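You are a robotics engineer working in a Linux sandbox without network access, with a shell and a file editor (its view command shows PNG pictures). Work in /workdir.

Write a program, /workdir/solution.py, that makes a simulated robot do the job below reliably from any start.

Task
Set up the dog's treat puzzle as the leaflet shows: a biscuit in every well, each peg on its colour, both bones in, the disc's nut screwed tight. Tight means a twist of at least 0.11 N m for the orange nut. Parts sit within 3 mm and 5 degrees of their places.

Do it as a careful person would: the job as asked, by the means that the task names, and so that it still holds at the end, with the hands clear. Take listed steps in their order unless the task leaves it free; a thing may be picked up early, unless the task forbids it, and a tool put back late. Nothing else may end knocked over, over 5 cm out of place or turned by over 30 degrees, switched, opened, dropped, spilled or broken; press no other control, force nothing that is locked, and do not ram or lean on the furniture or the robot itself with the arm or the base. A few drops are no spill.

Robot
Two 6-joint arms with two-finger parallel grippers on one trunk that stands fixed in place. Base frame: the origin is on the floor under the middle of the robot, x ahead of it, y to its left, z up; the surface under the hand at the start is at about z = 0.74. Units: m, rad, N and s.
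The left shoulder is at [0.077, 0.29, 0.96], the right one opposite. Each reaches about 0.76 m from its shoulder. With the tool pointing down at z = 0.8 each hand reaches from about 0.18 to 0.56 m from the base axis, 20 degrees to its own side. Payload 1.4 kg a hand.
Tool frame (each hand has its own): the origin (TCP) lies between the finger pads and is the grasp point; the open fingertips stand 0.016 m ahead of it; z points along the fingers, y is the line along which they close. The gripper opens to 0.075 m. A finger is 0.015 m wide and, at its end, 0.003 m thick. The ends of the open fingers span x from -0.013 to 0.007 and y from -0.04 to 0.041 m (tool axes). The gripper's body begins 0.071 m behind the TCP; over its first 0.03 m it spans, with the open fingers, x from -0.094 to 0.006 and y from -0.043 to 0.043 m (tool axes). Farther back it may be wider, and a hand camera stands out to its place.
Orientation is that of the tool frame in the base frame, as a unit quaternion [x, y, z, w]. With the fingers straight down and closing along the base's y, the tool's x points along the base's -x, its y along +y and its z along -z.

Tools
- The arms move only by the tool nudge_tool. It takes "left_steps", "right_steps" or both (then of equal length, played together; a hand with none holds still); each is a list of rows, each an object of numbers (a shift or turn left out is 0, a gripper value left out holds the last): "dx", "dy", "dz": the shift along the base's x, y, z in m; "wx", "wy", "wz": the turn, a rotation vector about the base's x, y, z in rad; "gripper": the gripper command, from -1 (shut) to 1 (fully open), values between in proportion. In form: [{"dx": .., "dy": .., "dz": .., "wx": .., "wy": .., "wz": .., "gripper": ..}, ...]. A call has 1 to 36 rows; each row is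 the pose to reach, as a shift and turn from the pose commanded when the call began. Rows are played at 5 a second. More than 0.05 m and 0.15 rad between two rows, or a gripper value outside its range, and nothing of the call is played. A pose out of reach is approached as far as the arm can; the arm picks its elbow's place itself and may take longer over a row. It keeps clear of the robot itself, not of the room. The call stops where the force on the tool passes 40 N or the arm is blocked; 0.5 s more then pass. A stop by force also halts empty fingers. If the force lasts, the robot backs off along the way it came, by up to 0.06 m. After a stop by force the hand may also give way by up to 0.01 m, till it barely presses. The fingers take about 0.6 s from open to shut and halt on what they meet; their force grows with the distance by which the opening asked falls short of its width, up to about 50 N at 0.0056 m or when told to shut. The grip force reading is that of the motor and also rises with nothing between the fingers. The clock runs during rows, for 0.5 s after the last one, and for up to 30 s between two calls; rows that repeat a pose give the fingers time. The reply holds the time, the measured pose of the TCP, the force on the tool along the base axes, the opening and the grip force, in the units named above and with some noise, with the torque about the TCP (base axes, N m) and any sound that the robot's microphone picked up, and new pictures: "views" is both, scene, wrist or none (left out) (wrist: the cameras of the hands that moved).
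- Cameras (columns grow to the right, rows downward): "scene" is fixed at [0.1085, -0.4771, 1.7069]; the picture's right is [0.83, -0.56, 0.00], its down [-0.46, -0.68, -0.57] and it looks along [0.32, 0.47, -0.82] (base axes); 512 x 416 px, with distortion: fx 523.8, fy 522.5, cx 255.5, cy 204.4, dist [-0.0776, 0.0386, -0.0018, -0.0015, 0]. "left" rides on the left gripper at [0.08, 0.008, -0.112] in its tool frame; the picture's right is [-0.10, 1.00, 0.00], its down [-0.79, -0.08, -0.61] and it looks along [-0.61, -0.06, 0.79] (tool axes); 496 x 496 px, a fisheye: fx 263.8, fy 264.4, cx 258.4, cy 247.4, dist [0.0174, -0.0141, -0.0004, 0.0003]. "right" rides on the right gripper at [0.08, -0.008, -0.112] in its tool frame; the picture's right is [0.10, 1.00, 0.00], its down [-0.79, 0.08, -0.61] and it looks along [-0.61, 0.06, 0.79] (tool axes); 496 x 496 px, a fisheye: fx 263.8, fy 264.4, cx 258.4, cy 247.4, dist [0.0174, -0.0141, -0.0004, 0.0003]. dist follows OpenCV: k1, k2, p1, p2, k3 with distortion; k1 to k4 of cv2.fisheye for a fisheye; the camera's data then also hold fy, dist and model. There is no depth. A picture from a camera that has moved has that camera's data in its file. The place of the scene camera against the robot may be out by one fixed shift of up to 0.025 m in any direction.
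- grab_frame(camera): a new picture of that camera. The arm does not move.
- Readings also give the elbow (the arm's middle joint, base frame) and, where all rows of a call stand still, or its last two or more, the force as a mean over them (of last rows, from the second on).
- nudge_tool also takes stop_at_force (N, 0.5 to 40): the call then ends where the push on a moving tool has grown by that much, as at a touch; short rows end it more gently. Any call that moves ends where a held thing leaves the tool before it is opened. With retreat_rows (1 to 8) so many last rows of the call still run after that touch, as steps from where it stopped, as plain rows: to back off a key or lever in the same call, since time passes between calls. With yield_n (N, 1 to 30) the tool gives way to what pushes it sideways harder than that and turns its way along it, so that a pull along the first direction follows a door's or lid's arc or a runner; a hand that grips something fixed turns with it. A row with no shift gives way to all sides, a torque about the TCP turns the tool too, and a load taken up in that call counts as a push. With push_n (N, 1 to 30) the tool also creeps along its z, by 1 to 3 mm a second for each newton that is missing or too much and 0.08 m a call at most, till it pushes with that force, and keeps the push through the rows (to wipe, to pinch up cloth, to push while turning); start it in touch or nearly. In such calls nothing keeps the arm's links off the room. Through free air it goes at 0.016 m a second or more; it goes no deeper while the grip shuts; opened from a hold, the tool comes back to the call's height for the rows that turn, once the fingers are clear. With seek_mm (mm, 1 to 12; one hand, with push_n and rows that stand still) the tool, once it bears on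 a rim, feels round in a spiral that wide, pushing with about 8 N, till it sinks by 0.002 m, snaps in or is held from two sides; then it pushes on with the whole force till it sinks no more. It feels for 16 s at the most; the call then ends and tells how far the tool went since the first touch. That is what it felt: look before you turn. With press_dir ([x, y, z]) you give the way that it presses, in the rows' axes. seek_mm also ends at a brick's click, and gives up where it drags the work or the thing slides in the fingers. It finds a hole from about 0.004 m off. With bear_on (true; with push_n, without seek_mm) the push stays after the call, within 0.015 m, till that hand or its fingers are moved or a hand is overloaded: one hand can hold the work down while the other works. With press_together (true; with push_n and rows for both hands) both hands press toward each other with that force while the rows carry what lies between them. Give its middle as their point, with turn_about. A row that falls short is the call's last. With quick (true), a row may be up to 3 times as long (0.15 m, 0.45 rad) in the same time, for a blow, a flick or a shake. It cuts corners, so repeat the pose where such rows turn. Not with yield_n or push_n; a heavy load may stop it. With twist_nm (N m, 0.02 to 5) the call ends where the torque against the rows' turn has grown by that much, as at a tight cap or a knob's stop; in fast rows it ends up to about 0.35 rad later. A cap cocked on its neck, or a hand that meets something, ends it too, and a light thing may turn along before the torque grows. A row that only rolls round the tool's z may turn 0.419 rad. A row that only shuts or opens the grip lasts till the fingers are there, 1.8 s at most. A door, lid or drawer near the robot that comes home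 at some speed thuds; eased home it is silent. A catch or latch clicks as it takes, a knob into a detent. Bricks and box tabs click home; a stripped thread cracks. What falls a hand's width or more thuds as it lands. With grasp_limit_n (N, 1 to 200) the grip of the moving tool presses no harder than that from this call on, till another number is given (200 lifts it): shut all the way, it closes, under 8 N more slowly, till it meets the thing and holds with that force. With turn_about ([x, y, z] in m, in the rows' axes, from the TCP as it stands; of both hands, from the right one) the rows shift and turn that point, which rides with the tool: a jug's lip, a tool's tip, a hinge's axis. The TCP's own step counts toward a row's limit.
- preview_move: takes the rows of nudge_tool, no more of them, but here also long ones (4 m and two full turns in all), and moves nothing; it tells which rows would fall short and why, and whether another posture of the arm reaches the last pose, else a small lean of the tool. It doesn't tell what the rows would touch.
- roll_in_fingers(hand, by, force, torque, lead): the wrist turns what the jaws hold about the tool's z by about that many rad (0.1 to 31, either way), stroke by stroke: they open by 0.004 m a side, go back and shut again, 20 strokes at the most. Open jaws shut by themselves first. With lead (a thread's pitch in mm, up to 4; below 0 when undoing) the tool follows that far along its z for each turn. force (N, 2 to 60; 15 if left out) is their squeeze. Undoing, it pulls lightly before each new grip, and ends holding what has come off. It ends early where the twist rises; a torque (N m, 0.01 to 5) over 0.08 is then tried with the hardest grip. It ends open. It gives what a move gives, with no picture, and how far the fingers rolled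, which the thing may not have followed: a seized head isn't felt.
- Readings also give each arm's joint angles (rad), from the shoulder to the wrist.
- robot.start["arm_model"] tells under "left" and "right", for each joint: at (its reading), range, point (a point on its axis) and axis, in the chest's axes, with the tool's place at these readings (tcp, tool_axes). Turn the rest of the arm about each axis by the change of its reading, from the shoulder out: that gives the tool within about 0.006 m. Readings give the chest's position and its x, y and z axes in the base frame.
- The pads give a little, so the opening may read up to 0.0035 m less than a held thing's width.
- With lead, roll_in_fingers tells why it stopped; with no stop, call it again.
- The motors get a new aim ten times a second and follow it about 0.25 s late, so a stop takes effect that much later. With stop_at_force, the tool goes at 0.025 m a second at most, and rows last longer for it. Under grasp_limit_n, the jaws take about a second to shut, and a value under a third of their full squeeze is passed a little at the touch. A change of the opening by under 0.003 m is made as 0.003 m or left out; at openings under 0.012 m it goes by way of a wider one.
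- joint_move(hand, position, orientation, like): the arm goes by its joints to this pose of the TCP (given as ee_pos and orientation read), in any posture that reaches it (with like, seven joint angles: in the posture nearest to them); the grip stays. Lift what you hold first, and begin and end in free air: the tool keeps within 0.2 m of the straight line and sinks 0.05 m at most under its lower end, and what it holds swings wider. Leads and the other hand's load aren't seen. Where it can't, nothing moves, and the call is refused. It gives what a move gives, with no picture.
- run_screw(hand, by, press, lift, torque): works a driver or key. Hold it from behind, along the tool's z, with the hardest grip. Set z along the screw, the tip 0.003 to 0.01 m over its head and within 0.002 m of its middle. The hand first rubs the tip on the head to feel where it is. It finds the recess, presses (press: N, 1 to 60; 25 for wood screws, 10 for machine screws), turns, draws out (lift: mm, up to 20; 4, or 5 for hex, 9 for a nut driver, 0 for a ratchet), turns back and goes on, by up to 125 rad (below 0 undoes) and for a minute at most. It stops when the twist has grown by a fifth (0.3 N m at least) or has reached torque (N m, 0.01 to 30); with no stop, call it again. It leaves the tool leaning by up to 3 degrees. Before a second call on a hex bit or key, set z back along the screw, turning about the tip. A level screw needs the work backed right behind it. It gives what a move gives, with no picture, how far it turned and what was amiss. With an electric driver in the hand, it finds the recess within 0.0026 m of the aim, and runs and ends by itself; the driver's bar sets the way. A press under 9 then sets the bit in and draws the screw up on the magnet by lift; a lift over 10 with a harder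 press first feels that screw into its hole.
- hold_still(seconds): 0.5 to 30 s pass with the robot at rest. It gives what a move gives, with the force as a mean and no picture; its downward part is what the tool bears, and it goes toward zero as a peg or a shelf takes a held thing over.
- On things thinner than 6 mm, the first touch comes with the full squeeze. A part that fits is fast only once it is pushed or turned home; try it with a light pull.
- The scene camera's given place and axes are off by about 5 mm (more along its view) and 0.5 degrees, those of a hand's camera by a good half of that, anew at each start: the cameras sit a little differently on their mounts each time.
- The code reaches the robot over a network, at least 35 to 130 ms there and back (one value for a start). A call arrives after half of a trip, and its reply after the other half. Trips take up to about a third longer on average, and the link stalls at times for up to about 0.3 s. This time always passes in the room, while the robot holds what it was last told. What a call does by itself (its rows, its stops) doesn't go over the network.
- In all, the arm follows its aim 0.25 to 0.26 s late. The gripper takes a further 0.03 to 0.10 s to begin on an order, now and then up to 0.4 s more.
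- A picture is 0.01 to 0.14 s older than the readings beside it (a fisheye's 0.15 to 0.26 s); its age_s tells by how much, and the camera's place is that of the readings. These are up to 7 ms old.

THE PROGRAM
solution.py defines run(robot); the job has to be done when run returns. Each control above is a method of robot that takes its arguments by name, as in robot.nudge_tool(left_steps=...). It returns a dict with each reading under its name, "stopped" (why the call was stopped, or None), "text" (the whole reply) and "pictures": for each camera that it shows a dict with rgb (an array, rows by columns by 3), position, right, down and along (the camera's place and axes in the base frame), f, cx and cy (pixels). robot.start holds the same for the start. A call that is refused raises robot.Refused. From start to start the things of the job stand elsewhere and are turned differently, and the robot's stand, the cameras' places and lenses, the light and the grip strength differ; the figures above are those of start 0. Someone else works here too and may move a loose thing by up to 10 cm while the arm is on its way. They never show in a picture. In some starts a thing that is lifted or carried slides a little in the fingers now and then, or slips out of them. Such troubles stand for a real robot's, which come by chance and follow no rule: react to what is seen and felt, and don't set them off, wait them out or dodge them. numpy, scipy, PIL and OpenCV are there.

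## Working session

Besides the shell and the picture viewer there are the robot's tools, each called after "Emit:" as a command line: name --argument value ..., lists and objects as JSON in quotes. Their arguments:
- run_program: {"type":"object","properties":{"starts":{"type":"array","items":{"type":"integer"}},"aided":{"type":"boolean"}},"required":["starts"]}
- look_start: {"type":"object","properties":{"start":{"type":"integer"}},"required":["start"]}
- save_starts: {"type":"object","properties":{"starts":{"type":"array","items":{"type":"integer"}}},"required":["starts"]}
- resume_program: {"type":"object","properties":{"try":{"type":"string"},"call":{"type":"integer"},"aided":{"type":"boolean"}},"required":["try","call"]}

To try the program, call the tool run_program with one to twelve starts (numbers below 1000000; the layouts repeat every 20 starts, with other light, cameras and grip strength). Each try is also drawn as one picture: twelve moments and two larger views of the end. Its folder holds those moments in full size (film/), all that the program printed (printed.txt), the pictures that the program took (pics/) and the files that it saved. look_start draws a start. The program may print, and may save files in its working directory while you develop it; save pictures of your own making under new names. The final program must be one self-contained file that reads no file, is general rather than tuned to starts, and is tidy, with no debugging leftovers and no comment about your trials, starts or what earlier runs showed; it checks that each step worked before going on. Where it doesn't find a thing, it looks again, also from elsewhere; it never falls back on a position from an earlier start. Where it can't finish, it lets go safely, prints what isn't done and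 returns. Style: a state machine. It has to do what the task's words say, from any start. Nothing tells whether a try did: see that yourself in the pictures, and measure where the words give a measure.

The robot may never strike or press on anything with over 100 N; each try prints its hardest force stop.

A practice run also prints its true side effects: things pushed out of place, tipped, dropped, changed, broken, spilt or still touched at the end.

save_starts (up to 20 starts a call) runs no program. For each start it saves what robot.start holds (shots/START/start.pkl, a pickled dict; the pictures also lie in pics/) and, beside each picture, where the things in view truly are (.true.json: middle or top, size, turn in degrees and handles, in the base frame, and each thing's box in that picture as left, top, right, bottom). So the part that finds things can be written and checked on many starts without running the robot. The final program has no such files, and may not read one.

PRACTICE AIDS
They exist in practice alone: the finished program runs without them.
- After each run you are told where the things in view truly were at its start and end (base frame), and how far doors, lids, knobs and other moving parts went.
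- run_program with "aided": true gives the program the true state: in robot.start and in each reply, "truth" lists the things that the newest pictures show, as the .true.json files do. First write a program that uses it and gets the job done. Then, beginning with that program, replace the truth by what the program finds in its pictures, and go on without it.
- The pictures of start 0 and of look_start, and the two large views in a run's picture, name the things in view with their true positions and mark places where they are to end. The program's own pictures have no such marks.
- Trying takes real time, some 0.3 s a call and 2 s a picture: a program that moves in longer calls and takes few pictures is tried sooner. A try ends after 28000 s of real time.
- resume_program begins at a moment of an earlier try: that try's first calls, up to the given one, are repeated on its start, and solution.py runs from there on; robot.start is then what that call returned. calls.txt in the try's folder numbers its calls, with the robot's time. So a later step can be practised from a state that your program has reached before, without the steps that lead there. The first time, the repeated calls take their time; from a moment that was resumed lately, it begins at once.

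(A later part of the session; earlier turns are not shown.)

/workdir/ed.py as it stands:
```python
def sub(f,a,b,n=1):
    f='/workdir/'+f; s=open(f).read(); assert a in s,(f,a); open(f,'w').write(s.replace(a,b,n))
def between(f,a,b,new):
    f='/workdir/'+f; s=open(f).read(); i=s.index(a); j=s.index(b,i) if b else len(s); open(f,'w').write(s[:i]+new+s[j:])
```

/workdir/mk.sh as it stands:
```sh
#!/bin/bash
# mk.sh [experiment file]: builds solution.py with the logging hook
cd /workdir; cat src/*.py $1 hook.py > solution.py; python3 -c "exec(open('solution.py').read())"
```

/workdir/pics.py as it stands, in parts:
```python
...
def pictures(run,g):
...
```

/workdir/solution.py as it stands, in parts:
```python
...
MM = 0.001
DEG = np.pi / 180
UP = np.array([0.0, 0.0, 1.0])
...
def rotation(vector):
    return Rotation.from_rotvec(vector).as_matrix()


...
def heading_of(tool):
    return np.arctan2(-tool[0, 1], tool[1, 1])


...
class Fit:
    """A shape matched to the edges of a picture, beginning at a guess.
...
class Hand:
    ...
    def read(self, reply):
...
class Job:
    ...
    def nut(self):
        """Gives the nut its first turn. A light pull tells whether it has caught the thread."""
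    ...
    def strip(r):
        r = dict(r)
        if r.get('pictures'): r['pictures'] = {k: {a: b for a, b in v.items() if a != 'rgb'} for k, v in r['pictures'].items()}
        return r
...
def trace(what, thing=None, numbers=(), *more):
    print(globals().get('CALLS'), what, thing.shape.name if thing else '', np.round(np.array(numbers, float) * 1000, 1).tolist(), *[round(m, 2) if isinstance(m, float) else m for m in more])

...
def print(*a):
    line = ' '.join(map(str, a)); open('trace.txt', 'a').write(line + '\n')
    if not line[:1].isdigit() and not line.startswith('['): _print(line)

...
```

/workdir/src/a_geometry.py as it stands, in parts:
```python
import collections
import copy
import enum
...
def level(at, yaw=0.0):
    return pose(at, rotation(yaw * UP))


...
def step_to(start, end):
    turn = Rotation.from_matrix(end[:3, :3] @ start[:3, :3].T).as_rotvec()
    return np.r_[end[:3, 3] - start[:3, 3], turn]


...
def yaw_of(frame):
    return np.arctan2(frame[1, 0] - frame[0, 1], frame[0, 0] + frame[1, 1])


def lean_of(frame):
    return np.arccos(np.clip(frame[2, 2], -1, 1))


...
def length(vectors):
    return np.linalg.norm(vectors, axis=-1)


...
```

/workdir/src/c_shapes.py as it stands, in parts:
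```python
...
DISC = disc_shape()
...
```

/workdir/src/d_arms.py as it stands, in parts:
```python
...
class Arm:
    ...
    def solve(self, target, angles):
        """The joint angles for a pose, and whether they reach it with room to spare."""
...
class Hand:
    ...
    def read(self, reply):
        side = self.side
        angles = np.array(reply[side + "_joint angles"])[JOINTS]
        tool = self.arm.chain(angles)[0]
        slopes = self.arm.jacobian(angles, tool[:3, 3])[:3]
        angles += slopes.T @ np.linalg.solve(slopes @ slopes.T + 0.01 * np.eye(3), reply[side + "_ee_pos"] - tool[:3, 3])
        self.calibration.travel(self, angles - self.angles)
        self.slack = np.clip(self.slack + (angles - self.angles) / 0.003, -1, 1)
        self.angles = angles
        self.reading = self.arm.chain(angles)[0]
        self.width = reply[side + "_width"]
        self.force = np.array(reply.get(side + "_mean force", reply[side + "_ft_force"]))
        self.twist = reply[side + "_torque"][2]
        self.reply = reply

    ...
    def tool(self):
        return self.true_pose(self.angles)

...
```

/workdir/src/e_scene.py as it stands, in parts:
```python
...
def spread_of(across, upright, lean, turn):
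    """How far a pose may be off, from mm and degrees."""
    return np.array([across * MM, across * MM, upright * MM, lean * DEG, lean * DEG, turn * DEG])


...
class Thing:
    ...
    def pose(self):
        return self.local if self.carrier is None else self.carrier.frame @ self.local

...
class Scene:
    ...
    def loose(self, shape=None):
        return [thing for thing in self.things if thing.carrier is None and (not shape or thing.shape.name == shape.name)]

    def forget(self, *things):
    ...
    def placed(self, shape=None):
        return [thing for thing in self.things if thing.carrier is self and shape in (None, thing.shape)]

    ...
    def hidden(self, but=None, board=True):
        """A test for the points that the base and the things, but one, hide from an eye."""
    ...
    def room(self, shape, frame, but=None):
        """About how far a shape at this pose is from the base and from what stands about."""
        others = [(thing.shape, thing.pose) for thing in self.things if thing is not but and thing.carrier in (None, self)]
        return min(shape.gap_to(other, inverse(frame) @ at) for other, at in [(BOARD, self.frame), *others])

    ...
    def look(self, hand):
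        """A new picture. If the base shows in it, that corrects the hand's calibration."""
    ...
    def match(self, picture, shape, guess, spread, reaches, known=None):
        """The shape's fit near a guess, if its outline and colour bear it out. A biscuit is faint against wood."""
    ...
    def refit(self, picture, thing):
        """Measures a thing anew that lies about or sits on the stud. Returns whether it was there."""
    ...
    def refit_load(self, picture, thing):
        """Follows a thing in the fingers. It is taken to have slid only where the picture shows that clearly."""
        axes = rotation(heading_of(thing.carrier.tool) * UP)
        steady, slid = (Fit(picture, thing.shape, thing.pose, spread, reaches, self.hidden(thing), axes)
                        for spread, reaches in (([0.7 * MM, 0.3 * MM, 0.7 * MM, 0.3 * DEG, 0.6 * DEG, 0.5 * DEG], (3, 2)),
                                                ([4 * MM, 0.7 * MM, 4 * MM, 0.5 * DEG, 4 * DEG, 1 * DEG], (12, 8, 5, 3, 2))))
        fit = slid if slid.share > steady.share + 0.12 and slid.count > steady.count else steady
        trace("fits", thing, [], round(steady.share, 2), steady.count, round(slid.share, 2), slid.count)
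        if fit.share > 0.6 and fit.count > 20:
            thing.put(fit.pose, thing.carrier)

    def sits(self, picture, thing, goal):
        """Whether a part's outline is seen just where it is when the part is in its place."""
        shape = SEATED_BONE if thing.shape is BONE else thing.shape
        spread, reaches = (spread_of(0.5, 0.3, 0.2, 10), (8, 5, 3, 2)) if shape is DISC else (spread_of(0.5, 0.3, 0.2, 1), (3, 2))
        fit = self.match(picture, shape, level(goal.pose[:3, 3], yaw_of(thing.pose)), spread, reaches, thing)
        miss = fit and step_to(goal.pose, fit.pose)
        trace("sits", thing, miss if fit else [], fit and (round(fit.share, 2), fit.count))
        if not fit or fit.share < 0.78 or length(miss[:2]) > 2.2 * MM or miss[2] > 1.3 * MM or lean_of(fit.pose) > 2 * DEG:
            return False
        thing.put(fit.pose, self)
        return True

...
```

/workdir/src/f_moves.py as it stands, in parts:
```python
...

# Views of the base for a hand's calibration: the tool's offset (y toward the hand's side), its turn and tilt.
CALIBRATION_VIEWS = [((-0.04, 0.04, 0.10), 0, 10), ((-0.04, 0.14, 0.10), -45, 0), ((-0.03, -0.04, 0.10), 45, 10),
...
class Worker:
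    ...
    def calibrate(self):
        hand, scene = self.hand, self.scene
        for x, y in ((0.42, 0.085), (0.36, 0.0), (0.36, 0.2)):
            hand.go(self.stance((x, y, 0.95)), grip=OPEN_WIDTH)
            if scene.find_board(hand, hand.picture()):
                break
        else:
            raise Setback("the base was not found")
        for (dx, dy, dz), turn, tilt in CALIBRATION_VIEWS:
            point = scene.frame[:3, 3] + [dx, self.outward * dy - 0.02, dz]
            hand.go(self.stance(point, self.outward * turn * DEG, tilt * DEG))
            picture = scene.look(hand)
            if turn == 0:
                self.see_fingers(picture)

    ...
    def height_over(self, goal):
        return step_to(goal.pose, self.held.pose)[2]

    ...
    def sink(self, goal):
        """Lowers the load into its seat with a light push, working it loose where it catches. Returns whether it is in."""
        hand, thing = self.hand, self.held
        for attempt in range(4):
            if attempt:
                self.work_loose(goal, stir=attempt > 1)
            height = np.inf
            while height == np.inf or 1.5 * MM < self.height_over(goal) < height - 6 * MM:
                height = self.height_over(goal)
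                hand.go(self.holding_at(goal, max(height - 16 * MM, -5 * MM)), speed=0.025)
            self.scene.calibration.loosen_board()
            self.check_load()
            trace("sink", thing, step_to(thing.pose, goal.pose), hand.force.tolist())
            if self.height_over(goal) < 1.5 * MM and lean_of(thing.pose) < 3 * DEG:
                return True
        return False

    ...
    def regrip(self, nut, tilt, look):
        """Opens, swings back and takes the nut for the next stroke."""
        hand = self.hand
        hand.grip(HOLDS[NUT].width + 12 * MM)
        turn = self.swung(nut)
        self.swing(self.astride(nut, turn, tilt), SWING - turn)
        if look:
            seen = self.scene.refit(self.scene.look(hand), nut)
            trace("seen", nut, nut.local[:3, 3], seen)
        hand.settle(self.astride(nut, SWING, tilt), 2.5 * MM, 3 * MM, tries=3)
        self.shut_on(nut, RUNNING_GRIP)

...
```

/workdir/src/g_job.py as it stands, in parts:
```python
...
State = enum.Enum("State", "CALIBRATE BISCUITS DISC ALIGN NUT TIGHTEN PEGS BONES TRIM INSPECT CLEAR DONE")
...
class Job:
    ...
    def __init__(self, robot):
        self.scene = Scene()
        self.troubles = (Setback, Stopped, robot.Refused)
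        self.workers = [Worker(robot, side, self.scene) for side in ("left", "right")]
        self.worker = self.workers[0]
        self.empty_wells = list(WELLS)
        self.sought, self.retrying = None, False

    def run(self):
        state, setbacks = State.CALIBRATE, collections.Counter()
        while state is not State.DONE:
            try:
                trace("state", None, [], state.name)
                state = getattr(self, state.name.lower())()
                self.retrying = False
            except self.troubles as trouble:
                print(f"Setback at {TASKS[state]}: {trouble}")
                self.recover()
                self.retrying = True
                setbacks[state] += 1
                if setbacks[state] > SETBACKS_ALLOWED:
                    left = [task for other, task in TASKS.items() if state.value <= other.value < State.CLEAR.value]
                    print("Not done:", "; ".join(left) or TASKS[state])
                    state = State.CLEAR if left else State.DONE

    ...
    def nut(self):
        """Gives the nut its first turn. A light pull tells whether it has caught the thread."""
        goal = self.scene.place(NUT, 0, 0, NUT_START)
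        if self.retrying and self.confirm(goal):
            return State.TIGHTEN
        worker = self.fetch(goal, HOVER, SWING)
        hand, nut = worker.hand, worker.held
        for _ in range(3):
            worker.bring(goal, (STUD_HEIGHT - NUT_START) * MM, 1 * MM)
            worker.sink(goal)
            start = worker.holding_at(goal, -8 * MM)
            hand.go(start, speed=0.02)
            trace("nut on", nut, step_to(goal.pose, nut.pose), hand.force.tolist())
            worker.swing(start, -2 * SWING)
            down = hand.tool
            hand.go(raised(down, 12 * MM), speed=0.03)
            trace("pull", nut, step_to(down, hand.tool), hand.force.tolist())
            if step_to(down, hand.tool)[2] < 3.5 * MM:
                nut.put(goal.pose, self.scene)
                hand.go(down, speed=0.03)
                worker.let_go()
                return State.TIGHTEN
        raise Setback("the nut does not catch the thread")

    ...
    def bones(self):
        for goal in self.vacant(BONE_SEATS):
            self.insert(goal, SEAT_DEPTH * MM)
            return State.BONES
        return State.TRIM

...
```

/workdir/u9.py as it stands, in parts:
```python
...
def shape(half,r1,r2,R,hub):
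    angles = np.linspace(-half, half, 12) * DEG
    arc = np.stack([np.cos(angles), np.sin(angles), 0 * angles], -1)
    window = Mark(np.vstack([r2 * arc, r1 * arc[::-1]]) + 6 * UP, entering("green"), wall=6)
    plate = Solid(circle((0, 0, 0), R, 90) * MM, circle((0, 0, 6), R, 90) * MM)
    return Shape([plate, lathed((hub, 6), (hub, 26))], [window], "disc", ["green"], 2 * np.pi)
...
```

```bash
cd /workdir && for r in runs/024_start16 runs/028_start20; do echo $r; grep -v -e settle -e width -e state $r/trace.txt | grep -B8 -A3 Setback; done; cat x6.py; cat ed.py
```

```text
runs/024_start16
314 lower biscuit [-0.8, -0.3, -2.6, -2.2, 1.6, -1.6] 0.01
319 well  [] (-30, -30) 580 53 247 76
319 plan biscuit [519.3, -287.2, 748.1] right [2.0, 26.0, 26.0]
327 take biscuit [-1.1, 0.7, -2.0, 1.1, 3.2, -0.5] 0.97
331 fits biscuit [] 0.85 50 0.82 49
331 load biscuit [4.9, 0.2, 23.5] 1.48
334 fits biscuit [] 0.53 31 0.75 44
334 load biscuit [4.3, 0.2, 23.5] 7.76
Setback at a biscuit in every well: the biscuit sits awry in the fingers
338 fits biscuit [] 0.82 46 0.82 47
338 load biscuit [4.1, 0.3, 23.2] 0.64
344 plan biscuit [364.7, 3.0, 741.9] right [45.0, 26.0, -17.0]
--
773 bring red peg [0.5, 0.0, 1.6, 2.6, -2.7, 3.1] [-0.8 -1.9 -3.7]
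776 fits red peg [] 0.82 28 0.76 25
776 load red peg [4.0, -0.2, 40.1] 0.25
776 sink red peg [-0.0, 1.0, 2.1, 4.3, 0.6, 3.8] [-0.42, 0.31, 1.89]
782 sits red peg [-1.1, -0.0, -0.5, 1.2, -1.6, -0.3] (0.98, 44)
782 plan bone [652.0, -143.0, 747.7] right [9.0, 30.0, -9.0]
791 take bone [-1.2, -1.8, -9.8, 1.2, 44.9, -5.6] 0.6
795 take bone [-0.8, 0.1, -1.8, -2.4, 4.2, 1.5] 0.57
Setback at both bones in: the fingers did not close on the bone
811 sits bone [] None
814 sits bone [] None
817 sits bone [] None
runs/028_start20
304 lower biscuit [-0.3, 1.0, -1.2, -5.3, -2.7, 5.3] 0.01
309 well  [] (-30, -30) 514 63 165 71
309 plan biscuit [519.2, -301.2, 750.2] right [-0.0, 28.0, 40.0, 28.0]
315 take biscuit [0.6, 0.3, 0.2, 4.0, -0.2, -3.8] 0.91
319 fits biscuit [] 0.85 46 0.85 45
319 load biscuit [2.3, 0.2, 22.7] 1.54
322 fits biscuit [] 0.55 30 0.69 37
322 load biscuit [0.8, 0.5, 23.8] 7.19
Setback at a biscuit in every well: the biscuit sits awry in the fingers
326 fits biscuit [] 0.7 38 0.68 36
326 load biscuit [0.7, 0.4, 23.9] 0.56
332 plan biscuit [364.5, 1.4, 744.9] right [45.0, 28.0, 40.0, -17.0]

CHANCES = {'biscuit': 0.6, 'disc': 0.8, 'nut': 0.6, 'bone': 0.7, 'red peg': 0.7, 'blue peg': 0.7, 'yellow peg': 0.7}
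def run(robot):
    job = Job(robot)
    rng = np.random.default_rng(int(1e4 * abs(robot.start['right_ee_pos'][0] + robot.start['left_ft_force'][0] + robot.start['right_ft_force'][1])))
    state = dict(last=False)
    play = Hand.play
    def dropping(hand, commands, grip=None, **options):
        held = job.worker.held
        far = held and length(step_to(hand.command, commands[-1])[:2]) > 0.05
        if far and not job.retrying and rng.random() < CHANCES[held.shape.name]:
            k = int(rng.uniform(0.15, 0.9) * len(commands))
            rows = [dict(zip(("dx", "dy", "dz", "wx", "wy", "wz"), step_to(hand.command, c).tolist())) for c in commands[:k + 2]]
            rows[k - 1]['gripper'] = float(2 * (hand.width + 0.009) / OPEN_WIDTH - 1)
            hand.read(robot.nudge_tool(**{hand.side + '_steps': rows}))
            hand.command = hand.reading
            trace('DROP', held, held.pose[:3, 3], k, len(commands))
            hand.width = 0.0
            state['last'] = held.shape.name
            return 'the held thing left the tool'
        return play(hand, commands, grip, **options)
    Hand.play = dropping
    recover = job.recover
    def recovering():
        recover()
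        name = (state['last'] or job.sought.name).replace('bone', 'bone lid')
        trace('truth', None, [], [(np.round(np.array(t['centre']) * 1000).astype(int).tolist(), t['tilt']) for t in TRUTH if name in t['name'] and (t['tilt'] or name != 'biscuit' or t['centre'][1] > -0.15)])
        trace('known', None, [], [(np.round(t.middle * 1000).astype(int).tolist(), round(lean_of(t.pose) / DEG) + 90 * (t.shape is LYING_BISCUIT)) for t in job.scene.loose(job.sought) if name != 'biscuit' or t.middle[1] > -0.15 or t.shape is LYING_BISCUIT], len(job.scene.loose(job.sought)), len(job.empty_wells))
        state['last'] = False
    job.recover = recovering
    job.run()
def sub(f,a,b,n=1):
    f='/workdir/'+f; s=open(f).read(); assert a in s,(f,a); open(f,'w').write(s.replace(a,b,n))
def between(f,a,b,new):
    f='/workdir/'+f; s=open(f).read(); i=s.index(a); j=s.index(b,i) if b else len(s); open(f,'w').write(s[:i]+new+s[j:])
```

```bash
cd /workdir && cp -r src bak/src_028 && python3 - <<'E'
from ed import *
between('src/e_scene.py', '''        axes = rotation(heading_of(thing.carrier.tool) * UP)
        steady, slid''', '''        fit = slid if''', '''        axes = rotation(heading_of(thing.carrier.tool) * UP)
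        # A biscuit is too small to show how it leans.
        lean = 0.6 if thing.shape.name == "biscuit" else 4
        trials = [((0.7, 0.3, 0.7), (0.3, 0.6, 0.5), (3, 2)), ((4, 0.7, 4), (0.5, lean, 1), (12, 8, 5, 3, 2))]
        steady, slid = (Fit(picture, thing.shape, thing.pose, np.r_[np.multiply(shifts, MM), np.multiply(turns, DEG)],
                            reaches, self.hidden(thing), axes) for shifts, turns, reaches in trials)
''')
sub('src/f_moves.py', '''            seen = self.scene.refit(self.scene.look(hand), nut)
            trace("seen", nut, nut.local[:3, 3], seen)''', '''            self.scene.refit(self.scene.look(hand), nut)
            trace("seen", nut, nut.local[:3, 3])''')
sub('src/f_moves.py', '''        for x, y in ((0.42, 0.085), (0.36, 0.0), (0.36, 0.2)):
''', '''        for x, y in OVERVIEWS:
''')
sub('src/f_moves.py', '''# Views of the base for a hand's calibration''', '''# Places over the table from which to look for the base.
OVERVIEWS = [(0.42, 0.1), (0.36, 0.0), (0.36, 0.2), (0.36, -0.1)]

# Views of the base for a hand's calibration''')
E
cat > mk_final.py <<'E'
"""Builds the final solution.py: the sources without the development lines."""
import glob, re, sys
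text = ''.join(open(f).read() for f in sorted(glob.glob('/workdir/src/*.py')))
lines = [l for l in text.split('\n') if not re.match(r'\s*(trace\(|picture\.board_fit =|thing\.fit =|self\.fit =)', l)]
text = '\n'.join(lines)
out = sys.argv[1] if len(sys.argv) > 1 else '/workdir/solution.py'
open(out, 'w').write(text)
exec(compile(text, out, 'exec'), {})
for n, l in enumerate(lines, 1):
    if len(l) > 120: print('long', n, len(l), l.strip()[:70])
# names that are defined but never used
import ast, collections
tree = ast.parse(text)
used = collections.Counter()
for node in ast.walk(tree):
    if isinstance(node, ast.Name) and isinstance(node.ctx, ast.Load): used[node.id] += 1
    if isinstance(node, ast.Attribute) and isinstance(node.ctx, ast.Load): used[node.attr] += 1
for node in ast.walk(tree):
    if isinstance(node, (ast.FunctionDef, ast.ClassDef)) and not used[node.name] and not node.name.startswith('__'): print('unused def', node.name, node.lineno)
    if isinstance(node, ast.Attribute) and isinstance(node.ctx, ast.Store) and not used[node.attr]: print('unused attr', node.attr, node.lineno)
for node in tree.body:
    if isinstance(node, ast.Assign):
        for t in ast.walk(node):
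            if isinstance(t, ast.Name) and isinstance(t.ctx, ast.Store) and not used[t.id]: print('unused global', t.id)
for fn in ast.walk(tree):
    if isinstance(fn, ast.FunctionDef):
        loads = {n.id for n in ast.walk(fn) if isinstance(n, ast.Name) and isinstance(n.ctx, ast.Load)}
        names = {n.id for n in ast.walk(fn) if isinstance(n, ast.Name) and isinstance(n.ctx, ast.Store)} | {a.arg for a in fn.args.args}
        for name in names - loads - {'_', 'self'}: print('unused local', fn.name, name)
print(len(lines), 'lines')
E
python3 mk_final.py tmp/final.py
```

```text
long 715 121 angles += slopes.T @ np.linalg.solve(slopes @ slopes.T + 0.01 * np.eye
long 1016 122 return [thing for thing in self.things if thing.carrier is None and (n
long 1044 123 others = [(thing.shape, thing.pose) for thing in self.things if thing 
long 1137 130 spread, reaches = (spread_of(0.5, 0.3, 0.2, 10), (8, 5, 3, 2)) if shap
long 1140 123 if not fit or fit.share < 0.78 or length(miss[:2]) > 2.2 * MM or miss[
long 1481 123 """Lowers the load into its seat with a light push, working it loose w
unused def biscuits 1822
unused def align 1844
unused def tighten 1880
unused def pegs 1901
unused def bones 1907
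unused def trim 1913
unused def inspect 1922
1938 lines
```

```bash
cd /workdir && python3 - <<'E'
from ed import *
sub('src/a_geometry.py', '''import collections
''', '''"""Sets up the dog's treat puzzle in the leaflet's order: biscuits, disc, nut, pegs, bones.

The base and the parts are found by fitting their shapes to the hand cameras' pictures. Every sight of the base
also corrects a model of each arm's errors, so that the hands can be moved in true poses. The state machine that
does the job is the class Job at the end.
"""

import collections
''')
sub('src/d_arms.py', '''        angles += slopes.T @ np.linalg.solve(slopes @ slopes.T + 0.01 * np.eye(3), reply[side + "_ee_pos"] - tool[:3, 3])
''', '''        miss = reply[side + "_ee_pos"] - tool[:3, 3]
        angles += slopes.T @ np.linalg.solve(slopes @ slopes.T + 0.01 * np.eye(3), miss)
''')
sub('src/e_scene.py', '''        return [thing for thing in self.things if thing.carrier is None and (not shape or thing.shape.name == shape.name)]
''', '''        return [thing for thing in self.things
                if thing.carrier is None and (shape is None or thing.shape.name == shape.name)]
''')
sub('src/e_scene.py', '''        others = [(thing.shape, thing.pose) for thing in self.things if thing is not but and thing.carrier in (None, self)]
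''', '''        others = [(thing.shape, thing.pose) for thing in self.loose() + self.placed() if thing is not but]
''')
sub('src/e_scene.py', '''        spread, reaches = (spread_of(0.5, 0.3, 0.2, 10), (8, 5, 3, 2)) if shape is DISC else (spread_of(0.5, 0.3, 0.2, 1), (3, 2))
        fit = self.match(picture, shape, level(goal.pose[:3, 3], yaw_of(thing.pose)), spread, reaches, thing)
        miss = fit and step_to(goal.pose, fit.pose)
        trace("sits", thing, miss if fit else [], fit and (round(fit.share, 2), fit.count))
        if not fit or fit.share < 0.78 or length(miss[:2]) > 2.2 * MM or miss[2] > 1.3 * MM or lean_of(fit.pose) > 2 * DEG:
            return False
''', '''        turn, reaches = (10, (8, 5, 3, 2)) if shape is DISC else (1, (3, 2))
        guess = level(goal.pose[:3, 3], yaw_of(thing.pose))
        fit = self.match(picture, shape, guess, spread_of(0.5, 0.3, 0.2, turn), reaches, thing)
        trace("sits", thing, step_to(goal.pose, fit.pose) if fit else [], fit and (round(fit.share, 2), fit.count))
        if not fit or fit.share < 0.78:
            return False
        miss = step_to(goal.pose, fit.pose)
        if length(miss[:2]) > 2.2 * MM or miss[2] > 1.3 * MM or lean_of(fit.pose) > 2 * DEG:
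            return False
''')
sub('src/f_moves.py', '''"""Lowers the load into its seat with a light push, working it loose where it catches. Returns whether it is in."""''',
 '''"""Pushes the load lightly into its seat, working it loose where it catches. Returns whether it is in."""''')
sub('src/g_job.py', '''        self.sought, self.retrying = None, False

''', '''        self.sought, self.retrying = None, False
        self.steps = {State.CALIBRATE: self.calibrate, State.BISCUITS: self.biscuits, State.DISC: self.disc,
                      State.ALIGN: self.align, State.NUT: self.nut, State.TIGHTEN: self.tighten, State.PEGS: self.pegs,
                      State.BONES: self.bones, State.TRIM: self.trim, State.INSPECT: self.inspect,
                      State.CLEAR: self.clear}

''')
sub('src/g_job.py', 'getattr(self, state.name.lower())()', 'self.steps[state]()')
E
python3 mk_final.py tmp/final.py; grep -h -e ' pull ' -e 'nut on' runs/02[0348]_start*/trace.txt runs/021*/trace.txt | cut -c1-110
```

```text
1954 lines
510 nut on nut [-0.2, -0.0, -0.4, -14.1, 22.0, 1.0] [0.99, -0.68, 1.89]
512 pull nut [0.1, -0.0, 1.5, 3.2, 8.2, 2.0] [1.7, -0.2, -4.5]
484 nut on nut [-0.3, -0.1, -0.4, -11.4, 20.0, -1.0] [1.46, -1.02, 4.36]
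486 pull nut [0.1, 0.1, 1.0, 1.9, 1.3, 0.1] [-1.6, -0.1, -3.6]
Setback at the nut on the stud: the nut has slipped
591 nut on nut [-0.3, -0.1, -0.2, -10.9, 18.0, 1.6] [1.35, -1.36, 4.32]
593 pull nut [0.2, 0.1, 1.2, 3.4, 3.5, -1.7] [-2.3, 0.1, -3.3]
Setback at the nut on the stud: the nut has slipped
552 nut on nut [0.0, -0.3, -0.2, -8.5, 3.1, 1.1] [1.13, -0.81, 3.99]
554 pull nut [-0.1, 0.0, 1.2, 2.2, 5.6, 0.1] [-0.3, -0.2, -3.0]
Setback at the nut on the stud: the nut has slipped
555 nut on nut [1.5, 1.1, 6.6, -7.7, 4.2, -0.1] [1.8, -1.27, 4.84]
557 pull nut [-0.1, -1.4, 10.2, -2.4, 0.5, -0.7] [-0.9, 1.0, -0.7]
565 nut on nut [-0.9, -0.3, 0.1, -13.1, 29.0, -1.1] [1.57, -1.01, 3.62]
567 pull nut [-0.4, 0.9, 1.2, 1.0, 0.7, -3.7] [-3.3, 1.7, -6.1]
488 nut on nut [0.2, 0.3, -0.8, -1.7, 13.7, -2.7] [1.85, -1.3, 3.1]
490 pull nut [-0.1, 0.0, 0.7, 3.6, 7.2, -2.8] [-4.1, 0.9, -4.6]
485 nut on nut [0.5, 0.4, -1.7, -4.6, -0.7, 3.2] [0.8, -1.7, 4.0]
487 pull nut [-0.2, 0.2, 1.2, 2.9, 6.3, 0.2] [-2.6, 1.4, -4.5]
514 nut on nut [0.4, 0.6, -1.3, -2.3, 0.6, 4.7] [1.0, -0.5, 4.8]
516 pull nut [0.0, -0.1, 1.5, 3.4, 5.4, 2.7] [3.6, -1.5, -1.1]
499 nut on nut [0.0, -0.0, -0.2, -7.8, -3.1, 2.8] [0.0, 0.2, 3.4]
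501 pull nut [0.6, -0.2, 0.6, -2.5, -0.7, 1.8] [-1.8, -0.6, -5.2]
473 nut on nut [-0.3, 0.0, -0.9, -7.2, 6.2, 1.8] [0.2, -0.1, 3.4]
475 pull nut [0.2, 0.0, 1.0, 1.8, 4.2, 0.1] [-0.8, -0.7, -4.2]
518 nut on nut [-0.1, -0.3, -1.5, -11.0, -1.3, -1.1] [-7.1, 3.6, 1.4]
520 pull nut [0.2, 0.1, 1.3, 1.5, 3.4, 0.3] [-1.5, 0.5, -3.1]
496 nut on nut [0.4, 0.5, -0.6, -8.0, -7.7, 5.4] [1.8, -0.7, 3.7]
498 pull nut [0.4, 0.7, 1.4, 2.7, 3.9, 3.3] [4.3, -1.6, -3.3]
494 nut on nut [0.2, -0.4, -0.7, -6.5, -2.7, 5.3] [7.0, -3.8, 2.0]
496 pull nut [-0.3, 0.2, 1.7, 0.5, 1.7, 0.3] [-1.8, 0.3, -5.6]
530 nut on nut [-0.6, -0.1, -0.2, -6.9, 1.7, -0.9] [-0.3, -0.8, 4.5]
532 pull nut [0.1, -0.1, 0.6, 4.3, 9.6, -1.9] [0.0, -1.2, -3.1]
487 nut on nut [-0.1, -0.1, -0.9, -5.8, 6.1, -3.4] [0.9, -0.4, 1.4]
489 pull nut [0.3, 0.0, 1.7, 5.5, 9.2, 0.1] [-2.2, 1.1, -5.1]
508 nut on nut [0.6, 0.7, -0.7, -1.5, -1.2, 0.6] [0.7, -0.9, 4.0]
510 pull nut [-0.4, 0.0, 1.2, 7.3, 8.0, -0.7] [-6.9, 3.1, -3.5]
526 nut on nut [0.4, 0.4, -0.8, -2.2, -2.0, -1.8] [2.1, -1.1, 2.4]
528 pull nut [0.2, 0.1, 1.6, 2.5, 5.2, 0.4] [-1.2, -0.2, -4.7]
502 nut on nut [0.4, -0.2, -0.5, -5.9, -3.8, -4.5] [1.8, -1.0, 5.0]
504 pull nut [0.1, 0.1, 1.2, 1.1, -0.2, -4.8] [-0.5, 0.1, -3.4]
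504 nut on nut [0.6, 0.6, -0.9, -3.6, -0.5, 0.3] [0.9, -1.3, 3.5]
506 pull nut [0.3, -0.1, 1.4, 1.7, 0.4, -0.3] [0.8, 0.4, -2.7]
513 nut on nut [0.1, -0.0, -0.5, -7.2, -4.9, 2.6] [0.7, 0.4, 3.8]
515 pull nut [-0.0, 0.1, 1.0, 2.5, 2.7, -0.0] [-0.3, -0.2, -4.1]
526 nut on nut [2.0, -0.9, 6.0, -7.5, -6.8, -6.2] [3.33, -2.18, 5.73]
528 pull nut [-2.2, 0.8, 4.2, 4.8, 13.0, 0.1] [0.2, -0.5, -1.0]
555 nut on nut [0.1, -0.1, -0.4, -5.5, 5.1, -1.7] [-1.96, 1.09, 2.99]
557 pull nut [0.1, 0.1, 0.9, 4.6, 8.8, -3.8] [-0.8, 0.6, -2.5]
511 nut on nut [-0.0, -0.0, -0.5, -7.0, 9.7, 2.3] [-0.14, -0.29, 3.55]
513 pull nut [0.1, 0.0, 0.8, 3.9, 5.7, -0.0] [-1.1, 0.5, -3.6]
```

```bash
cd /workdir && grep -l "526 nut on nut \[2.0" runs/02*/trace.txt; grep -v -e settle -e width -e state -e fits runs/028_start21/trace.txt | awk '$1>=490 && $1<=562' | cut -c1-130; for r in $(grep -l "nut has slipped" runs/02[01348]*/trace.txt); do echo $r; grep -v -e settle -e state -e fits $r | grep -B5 -A1 "nut has slipped" | cut -c1-120; done
```

```text
runs/021_start7/trace.txt
492 load nut [5.0, -0.2, 26.2] 0.42
496 load nut [5.0, -0.2, 26.4] 0.56
496 bring nut [1.7, 1.4, 1.2, 4.4, -8.8, 10.2] [ 0.4 -0.1 -0.7]
500 load nut [5.0, -0.2, 26.5] 0.26
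500 bring nut [-0.2, -0.5, 1.4, -4.1, -2.1, 2.5] [1.9 1.2 0.4]
503 load nut [5.2, -0.2, 26.6] 0.6
503 sink nut [-0.1, -0.1, 0.6, 3.0, -10.0, 2.2] [1.26, -0.88, 1.97]
504 nut on nut [0.6, 0.6, -0.9, -3.6, -0.5, 0.3] [0.9, -1.3, 3.5]
506 pull nut [0.3, -0.1, 1.4, 1.7, 0.4, -0.3] [0.8, 0.4, -2.7]
518 take nut [0.9, -1.1, 2.3, -6.0, -7.5, -0.4] 0.97
523 stroke nut [32.2] 0 0.03 0.03 [2.65, -1.34, 0.36] 
529 stroke nut [31.9] 1 0.04 0.03 [-2.62, 0.81, 0.3] 
533 stroke nut [31.5] 2 0.03 0.03 [-3.49, 1.1, 0.08] 
537 stroke nut [31.2] 3 -0.01 0.03 [-4.71, 1.42, 0.01] 
541 seen nut [-0.0, 0.0, 30.8] True
543 stroke nut [30.8] 4 0.06 0.03 [-1.54, 0.61, 0.04] 
547 stroke nut [30.5] 5 0.04 0.03 [3.46, -2.06, 1.58] 
551 stroke nut [30.1] 6 0.06 0.03 [-1.77, 0.51, 0.36] 
555 stroke nut [29.8] 7 0.02 0.03 [-5.69, 1.56, 0.03] 
559 seen nut [0.2, 0.1, 29.3] True
561 stroke nut [29.3] 8 -0.02 0.03 [-1.38, -0.24, 0.37] 
runs/020_start3/trace.txt
546 take nut [-2.6, -0.6, -9.2, 1.1, 14.0, -2.7] 0.92
552 take nut [0.5, -0.9, 0.8, 1.5, -2.7, -2.6] 0.86
553 width nut [33.1]
556 load nut [6.4, 0.2, 24.7] 1.0 (0.84, 64)
559 load nut [6.4, 0.2, 24.7] 0.46 False
Setback at the nut on the stud: the nut has slipped
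563 load nut [6.4, 0.2, 24.7] 0.29 False
Setback while setting down: the nut has slipped
568 plan nut [365.7, 2.1, 742.9] left [-44.0, 18.0, 70.0]
runs/020_start4/trace.txt
511 take nut [-2.5, -0.5, -9.5, 1.9, 12.2, -3.4] 0.91
516 take nut [-0.4, -0.8, 1.3, 0.0, 2.3, 0.2] 0.88
517 width nut [32.9]
520 load nut [6.2, 0.1, 23.6] 0.89 (0.85, 62)
523 load nut [6.2, 0.1, 23.6] 0.47 False
Setback at the nut on the stud: the nut has slipped
527 load nut [6.2, 0.1, 23.6] 0.26 False
Setback while setting down: the nut has slipped
532 plan nut [363.1, 0.8, 743.5] left [-45.0, 20.0, 70.0]
runs/020_start5/trace.txt
500 take nut [-0.8, -1.8, -7.8, -2.2, 8.4, -5.2] 0.93
505 take nut [-0.5, -1.7, -1.5, -2.5, 3.9, -1.2] 0.92
508 width nut [33.0]
511 load nut [7.6, 0.1, 23.8] 0.63 (0.9, 65)
514 load nut [7.6, 0.1, 23.8] 0.78 False
Setback at the nut on the stud: the nut has slipped
518 load nut [7.6, 0.1, 23.8] 0.47 False
Setback while setting down: the nut has slipped
523 plan nut [364.2, -4.7, 742.2] left [-45.0, 12.0, 71.0]
```

```bash
cd /workdir && grep -v -e settle -e width -e state runs/021_start7/trace.txt | awk '$1>=485 && $1<=562' | cut -c1-140
```

```text
487 plan nut [369.6, -0.7, 742.6] left [-44.0, 18.0, 70.0]
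494 take nut [-0.2, 0.4, -2.3, 12.4, -4.7, -1.3] 0.91
499 fits nut [] 0.96 69 0.95 69
499 load nut [4.7, 0.0, 26.3] 2.1
502 fits nut [] 0.76 55 0.74 54
502 load nut [4.6, -0.0, 26.2] 0.65
507 fits nut [] 0.95 69 0.95 69
507 load nut [4.7, 0.0, 26.5] 0.87
507 bring nut [1.3, -0.5, -0.4, 3.1, -14.8, 2.3] [ 0.6  1.3 -0.4]
511 fits nut [] 0.99 72 0.99 72
511 load nut [4.7, 0.0, 26.5] 0.16
511 bring nut [-0.7, -1.6, 4.7, -1.6, -2.3, -3.5] [ 1.9  0.9 -0.8]
515 fits nut [] 0.92 66 0.9 65
515 load nut [4.7, 0.0, 26.3] 0.34
515 bring nut [0.2, -0.8, -3.0, 0.9, 5.9, -3.1] [ 1.3 -0.7  3.9]
519 fits nut [] 0.93 67 0.9 65
519 load nut [4.7, -0.0, 26.2] 0.24
519 bring nut [-0.1, 2.0, -2.6, -1.9, 3.7, 0.5] [ 1.4 -1.5  0.9]
523 fits nut [] 0.89 64 0.94 68
523 load nut [4.7, -0.1, 26.2] 0.36
523 bring nut [-0.7, 0.9, 1.1, 0.1, 6.3, 1.3] [ 1.4  0.5 -1.7]
526 fits nut [] 0.96 68 0.93 67
526 load nut [4.6, -0.1, 26.2] 0.58
526 nut on nut [2.0, -0.9, 6.0, -7.5, -6.8, -6.2] [3.33, -2.18, 5.73]
528 pull nut [-2.2, 0.8, 4.2, 4.8, 13.0, 0.1] [0.2, -0.5, -1.0]
531 fits nut [] 0.77 55 0.76 55
531 load nut [4.6, -0.1, 25.7] 0.06
536 fits nut [] 0.93 66 0.92 66
536 load nut [4.8, -0.1, 26.1] 1.21
536 bring nut [1.1, -2.3, 2.3, 5.3, -20.4, 1.0] [-0.3 -0.1 -0.5]
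540 fits nut [] 0.93 66 0.92 67
540 load nut [4.9, -0.2, 26.0] 0.39
540 bring nut [2.6, 1.5, 1.9, -6.8, 0.4, -0.7] [ 0.8 -2.4  1.8]
544 fits nut [] 0.97 69 0.94 67
544 load nut [4.9, -0.1, 26.1] 0.6
544 bring nut [-2.0, 3.4, -4.0, 2.1, 10.2, 1.4] [ 3.4 -0.8  3.7]
548 fits nut [] 0.79 56 0.81 58
548 load nut [4.9, -0.1, 25.7] 0.95
548 bring nut [-1.0, -2.0, 0.1, -2.2, 16.4, -0.7] [ 1.4  2.5 -0.4]
552 fits nut [] 0.81 58 0.82 59
552 load nut [5.0, -0.1, 25.5] 0.27
552 bring nut [-1.2, -0.8, -3.1, -2.8, 3.7, -0.9] [ 0.4  0.5 -0.2]
555 fits nut [] 0.99 71 0.99 71
555 load nut [5.1, -0.1, 25.7] 0.43
555 nut on nut [0.1, -0.1, -0.4, -5.5, 5.1, -1.7] [-1.96, 1.09, 2.99]
557 pull nut [0.1, 0.1, 0.9, 4.6, 8.8, -3.8] [-0.8, 0.6, -2.5]
```

```bash
cd /workdir && python3 - <<'E'
from ed import *
sub('src/g_job.py', '''            if step_to(down, hand.tool)[2] < 3.5 * MM:
''', '''            if step_to(down, hand.tool)[2] < 3 * MM and worker.height_over(goal) < 5 * MM:
''')
E
./mk.sh x6.py
```

```text
(no output)
```

Emit:
run_program --starts '[3,8,12,17]' --aided true

```text
start 3: the program ran to its end; ended at 1933 s after 1175 calls; force stops 0; side effects: none; picture: runs/029_start3/film.png
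truly, at the start (base frame, m): treat puzzle base middle [0.53, 0.085, 0.779], turned -90.0 degrees; dog biscuit middle [0.435, -0.201, 0.757], turned -166.0 degrees; dog biscuit middle [0.448, -0.255, 0.757], turned -126.0 degrees; dog biscuit middle [0.461, -0.309, 0.757], turned -86.0 degrees; dog biscuit middle [0.487, -0.191, 0.757], turned -46.0 degrees; dog biscuit middle [0.5, -0.245, 0.757], turned -6.0 degrees; dog biscuit middle [0.514, -0.3, 0.757], turned 34.0 degrees; dog biscuit middle [0.539, -0.181, 0.757], turned 74.0 degrees; dog biscuit middle [0.552, -0.235, 0.757], turned 114.0 degrees; dog biscuit middle [0.566, -0.29, 0.757], turned 154.0 degrees; red peg middle [0.462, 0.368, 0.769], turned -168.0 degrees; yellow peg middle [0.449, 0.433, 0.769], turned -168.0 degrees; blue peg middle [0.476, 0.303, 0.769], turned -168.0 degrees; bone lid middle [0.628, -0.149, 0.76], turned -76.0 degrees; bone lid middle [0.646, -0.222, 0.76], turned -76.0 degrees; green disc middle [0.609, 0.399, 0.761], turned -138.0 degrees
truly, at the end (base frame, m): treat puzzle base middle [0.53, 0.085, 0.779], turned -90.0 degrees; red peg middle [0.462, 0.195, 0.792], turned 168.0 degrees; yellow peg middle [0.531, 0.195, 0.792], turned 160.0 degrees; blue peg middle [0.599, 0.194, 0.792], turned -180.0 degrees; bone lid middle [0.581, -0.024, 0.783], turned -90.0 degrees; bone lid middle [0.477, -0.025, 0.783], turned -90.0 degrees; green disc middle [0.53, 0.084, 0.79], turned -91.0 degrees; orange nut middle [0.53, 0.085, 0.814], turned -38.0 degrees; grey peg board middle [0.565, 0.39, 0.744], turned -78.0 degrees; grey biscuit board middle [0.56, -0.229, 0.744], turned -76.0 degrees
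None state  [] CALIBRATE
Setback at a biscuit in every well: the held thing left the tool
Setback at a biscuit in every well: the held thing left the tool
Setback at a biscuit in every well: the held thing left the tool
Setback at a biscuit in every well: the held thing left the tool
Setback at a biscuit in every well: the held thing left the tool
Setback at a biscuit in every well: the biscuit is not where it was
Setback at a biscuit in every well: the held thing left the tool
Setback at the disc on its stud: the held thing left the tool
Setback at the nut on the stud: the held thing left the tool
Setback at each peg on its colour: the held thing left the tool
Setback at both bones in: the held thing left the tool
Setback at both bones in: the held thing left the tool

start 8: the program ran to its end; ended at 2107 s after 1299 calls; force stops 0; side effects: none; picture: runs/029_start8/film.png
truly, at the start (base frame, m): treat puzzle base middle [0.53, 0.085, 0.779], turned -90.0 degrees; dog biscuit middle [0.44, -0.187, 0.757], turned -168.0 degrees; dog biscuit middle [0.452, -0.242, 0.757], turned -128.0 degrees; dog biscuit middle [0.464, -0.297, 0.757], turned -88.0 degrees; dog biscuit middle [0.493, -0.179, 0.757], turned -48.0 degrees; dog biscuit middle [0.504, -0.234, 0.757], turned -8.0 degrees; dog biscuit middle [0.516, -0.289, 0.757], turned 32.0 degrees; dog biscuit middle [0.545, -0.171, 0.757], turned 72.0 degrees; dog biscuit middle [0.557, -0.226, 0.757], turned 112.0 degrees; dog biscuit middle [0.569, -0.281, 0.757], turned 152.0 degrees; red peg middle [0.462, 0.368, 0.769], turned -168.0 degrees; yellow peg middle [0.449, 0.433, 0.769], turned -168.0 degrees; blue peg middle [0.476, 0.303, 0.769], turned -168.0 degrees; bone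 lid middle [0.635, -0.142, 0.76], turned -78.0 degrees; bone lid middle [0.651, -0.215, 0.76], turned -78.0 degrees; green disc middle [0.609, 0.399, 0.761], turned -138.0 degrees
truly, at the end (base frame, m): treat puzzle base middle [0.53, 0.085, 0.779], turned -90.0 degrees; red peg middle [0.463, 0.195, 0.792], turned 168.0 degrees; yellow peg middle [0.531, 0.195, 0.792], turned 160.0 degrees; blue peg middle [0.598, 0.194, 0.792], turned -179.0 degrees; bone lid middle [0.582, -0.024, 0.783], turned -90.0 degrees; bone lid middle [0.477, -0.026, 0.783], turned -90.0 degrees; green disc middle [0.53, 0.084, 0.79], turned -88.0 degrees; orange nut middle [0.53, 0.085, 0.814], turned -54.0 degrees; grey peg board middle [0.565, 0.39, 0.744], turned -78.0 degrees; grey biscuit board middle [0.565, -0.22, 0.744], turned -78.0 degrees
None state  [] CALIBRATE
Setback at a biscuit in every well: the biscuit is not where it was
Setback at a biscuit in every well: the held thing left the tool
Setback at a biscuit in every well: the biscuit is not where it was
Setback at a biscuit in every well: the held thing left the tool
Setback at a biscuit in every well: the held thing left the tool
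Setback at a biscuit in every well: the held thing left the tool
Setback at a biscuit in every well: the held thing left the tool
Setback at a biscuit in every well: the held thing left the tool
Setback at the disc on its stud: the held thing left the tool
Setback at the nut on the stud: the held thing left the tool
Setback at each peg on its colour: the held thing left the tool
Setback at both bones in: the held thing left the tool
Setback at both bones in: the held thing left the tool
Setback at the disc set straight: the fingers did not close on the disc's rim
Setback while letting go: row 1 steps farther than a row can; nothing moved
Setback at the disc set straight: out of reach
Setback while letting go: out of reach
Setback at the disc set straight: out of reach
Setback while letting go: out of reach
Setback at the disc set straight: out of reach

start 12: the program ran to its end; ended at 2434 s after 1537 calls; force stops 0; side effects: none; picture: runs/029_start12/film.png
truly, at the start (base frame, m): treat puzzle base middle [0.53, 0.085, 0.779], turned -90.0 degrees; dog biscuit middle [0.434, -0.215, 0.757], turned -168.0 degrees; dog biscuit middle [0.445, -0.27, 0.757], turned -128.0 degrees; dog biscuit middle [0.457, -0.325, 0.757], turned -88.0 degrees; dog biscuit middle [0.486, -0.207, 0.757], turned -48.0 degrees; dog biscuit middle [0.498, -0.262, 0.757], turned -8.0 degrees; dog biscuit middle [0.509, -0.317, 0.757], turned 32.0 degrees; dog biscuit middle [0.539, -0.199, 0.757], turned 72.0 degrees; dog biscuit middle [0.55, -0.254, 0.757], turned 112.0 degrees; dog biscuit middle [0.562, -0.308, 0.757], turned 152.0 degrees; red peg middle [0.464, 0.394, 0.769], turned -168.0 degrees; yellow peg middle [0.45, 0.458, 0.769], turned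 -168.0 degrees; blue peg middle [0.479, 0.329, 0.769], turned -168.0 degrees; bone lid middle [0.629, -0.17, 0.76], turned -78.0 degrees; bone lid middle [0.644, -0.243, 0.76], turned -78.0 degrees; green disc middle [0.611, 0.426, 0.761], turned -138.0 degrees
truly, at the end (base frame, m): treat puzzle base middle [0.53, 0.085, 0.779], turned -90.0 degrees; dog biscuit middle [0.599, 0.193, 0.758], turned -112.0 degrees; dog biscuit middle [0.463, 0.195, 0.758], turned 14.0 degrees; dog biscuit middle [0.476, -0.024, 0.759], turned 3.0 degrees; dog biscuit middle [0.531, 0.194, 0.758], turned 136.0 degrees; dog biscuit middle [0.58, -0.026, 0.758], turned -179.0 degrees; red peg middle [0.464, 0.394, 0.769], turned -168.0 degrees; yellow peg middle [0.45, 0.458, 0.769], turned -168.0 degrees; blue peg middle [0.473, 0.331, 0.769], turned -169.0 degrees; bone lid middle [0.629, -0.17, 0.76], turned -78.0 degrees; bone lid middle [0.644, -0.243, 0.76], turned -78.0 degrees; green disc middle [0.53, 0.085, 0.79], turned -90.0 degrees; orange nut middle [0.361, -0.001, 0.75], turned 155.0 degrees; grey peg board middle [0.567, 0.416, 0.744], turned -78.0 degrees; grey biscuit board middle [0.558, -0.248, 0.744], turned -78.0 degrees
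None state  [] CALIBRATE
Setback at a biscuit in every well: the held thing left the tool
Setback at a biscuit in every well: the held thing left the tool
Setback at a biscuit in every well: the biscuit is not where it was
Setback at a biscuit in every well: the held thing left the tool
Setback at a biscuit in every well: the held thing left the tool
Setback at a biscuit in every well: the held thing left the tool
Setback at a biscuit in every well: the held thing left the tool
Setback at the disc on its stud: the held thing left the tool
Setback at the nut on the stud: the held thing left the tool
Setback at the nut on the stud: the nut does not catch the thread
Setback at the nut on the stud: the nut does not catch the thread
Setback at the nut on the stud: the nut does not catch the thread
Setback at the nut on the stud: the nut does not catch the thread
Setback at the nut on the stud: the nut does not catch the thread
Setback at the nut on the stud: the nut does not catch the thread
Setback at the nut on the stud: the nut does not catch the thread
Setback at the nut on the stud: the nut does not catch the thread
Setback at the nut on the stud: the nut does not catch the thread
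Setback at the nut on the stud: the nut does not catch the thread
Not done: the nut on the stud; the nut screwed tight; each peg on its colour; both bones in; the disc set straight; the last check

start 17: the program ran to its end; ended at 1808 s after 1116 calls; force stops 0; side effects: none; picture: runs/029_start17/film.png
truly, at the start (base frame, m): treat puzzle base middle [0.53, 0.085, 0.779], turned -90.0 degrees; dog biscuit middle [0.439, -0.181, 0.757], turned -173.0 degrees; dog biscuit middle [0.445, -0.237, 0.757], turned -133.0 degrees; dog biscuit middle [0.452, -0.292, 0.757], turned -93.0 degrees; dog biscuit middle [0.492, -0.178, 0.757], turned -53.0 degrees; dog biscuit middle [0.498, -0.233, 0.757], turned -13.0 degrees; dog biscuit middle [0.505, -0.289, 0.757], turned 27.0 degrees; dog biscuit middle [0.544, -0.174, 0.757], turned 67.0 degrees; dog biscuit middle [0.551, -0.229, 0.757], turned 107.0 degrees; dog biscuit middle [0.558, -0.285, 0.757], turned 147.0 degrees; red peg middle [0.462, 0.368, 0.769], turned -168.0 degrees; yellow peg middle [0.449, 0.433, 0.769], turned -168.0 degrees; blue peg middle [0.476, 0.303, 0.769], turned -168.0 degrees; bone lid middle [0.636, -0.152, 0.76], turned -83.0 degrees; bone lid middle [0.646, -0.227, 0.76], turned -83.0 degrees; green disc middle [0.609, 0.399, 0.761], turned -138.0 degrees
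truly, at the end (base frame, m): treat puzzle base middle [0.53, 0.085, 0.779], turned -90.0 degrees; red peg middle [0.461, 0.195, 0.792], turned 168.0 degrees; yellow peg middle [0.529, 0.194, 0.792], turned 161.0 degrees; blue peg middle [0.599, 0.194, 0.792], turned -180.0 degrees; bone lid middle [0.582, -0.025, 0.783], turned -90.0 degrees; bone lid middle [0.478, -0.024, 0.783], turned -90.0 degrees; green disc middle [0.53, 0.085, 0.79], turned -91.0 degrees; orange nut middle [0.53, 0.085, 0.814], turned -59.0 degrees; grey peg board middle [0.565, 0.39, 0.744], turned -78.0 degrees; grey biscuit board middle [0.56, -0.224, 0.744], turned -83.0 degrees
None state  [] CALIBRATE
Setback at a biscuit in every well: the held thing left the tool
Setback at a biscuit in every well: the held thing left the tool
Setback at the disc on its stud: the held thing left the tool
Setback at the nut on the stud: the held thing left the tool
Setback at each peg on its colour: the held thing left the tool
Setback at both bones in: stopped in row 6 (right hand): the held thing left the tool; the commanded pose is now the measured one
Setback at both bones in: the held thing left the tool
```

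```bash
cd /workdir; awk '/state  \[\] TRIM/{f=1} f' runs/029_start8/trace.txt | cut -c1-150 | head -70; cat lg.py
```

```text
1190 state  [] TRIM
1193 align disc [] -2.98 0.86
1202 settle  [20.8, 10.3, 1.0, 0.8, 3.0, 0.2] 5
1210 settle  [16.3, 8.1, -4.2, 4.0, 0.7, 2.2] 5
1211 width disc's rim [0.3]
Setback at the disc set straight: the fingers did not close on the disc's rim
Setback while letting go: row 1 steps farther than a row can; nothing moved
1211 truth  [] [([582, -24, 783], 0), ([479, -25, 783], 0)]
1211 known  [] [] 0 0
1211 state  [] TRIM
1215 align disc [] -3.0 0.86
Setback at the disc set straight: out of reach
Setback while letting go: out of reach
1229 truth  [] [([582, -25, 783], 0), ([479, -26, 783], 0)]
1229 known  [] [] 0 0
1229 state  [] TRIM
1232 align disc [] -2.96 0.87
1241 settle  [21.6, 15.4, 8.7, 3.4, -2.0, -3.6] 5
Setback at the disc set straight: out of reach
Setback while letting go: out of reach
1251 truth  [] [([582, -25, 783], 0), ([477, -26, 783], 0)]
1251 known  [] [] 0 0
1251 state  [] TRIM
1254 align disc [] -2.66 0.87
1263 settle  [16.7, 10.1, 1.7, 2.1, -3.7, 3.3] 5
Setback at the disc set straight: out of reach
1280 truth  [] [([582, -24, 783], 0), ([477, -26, 783], 0)]
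1280 known  [] [] 0 0
1280 state  [] TRIM
1283 align disc [] -2.03 0.88
1283 state  [] INSPECT
1286 sits bone [0.3, 0.8, -0.2, -2.6, 0.7, 0.4] (0.96, 155)
1289 sits bone [-0.6, -0.5, -0.9, 3.7, 0.4, 3.4] (0.98, 165)
1293 sits blue peg [-0.1, -0.8, -0.0, 1.1, -0.0, -178.0] (0.96, 46)
1296 sits yellow peg [0.1, 0.5, 0.0, -0.2, -0.3, -551.6] (1.0, 47)
1299 sits red peg [-0.2, 0.7, -0.1, -0.4, -0.4, -424.3] (0.93, 43)
1299 state  [] CLEAR
import pickle,sys,numpy as np
np.set_printoptions(precision=3,suppress=True,linewidth=220)
log=pickle.load(open(f'/workdir/runs/{sys.argv[1]}/log.pkl','rb'))
a,b=(int(sys.argv[2]),int(sys.argv[3])) if len(sys.argv)>3 else (0,len(log))
h='left'
for i,(n,kw,r) in enumerate(log):
    for k in kw:
        if k.endswith('_steps'): h=k[:-6]
    if kw.get('hand'): h=kw['hand']
    if not a<=i<b: continue
    if n=='grab_frame': print(i,'pic',kw['camera']); continue
    if 'refused' in r: print(i,n,r); continue
    rows=kw.get(h+'_steps') or [{}]
    e=rows[-1]; g=[x['gripper'] for x in rows if 'gripper' in x]
    print(i,f"{r['time']:.1f}",n[:5],h[0],len(rows),np.round([1000*e.get(k,0) for k in('dx','dy','dz')],1),'g'+str(np.round(g,2)) if g else '',{k:v for k,v in kw.items() if not k.endswith('_steps')} or '','pos',np.round(np.array(r[h+'_ee_pos'])*1000,1),'F',r.get(h+'_mean force',r[h+'_ft_force']),'Tz',r[h+'_torque'][2],'w',r[h+'_width'],r[h+'_grasp_force'],('q',r[h+'_joint angles']) if len(sys.argv)>4 else '',(r['stopped'] or '')[:90])
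```

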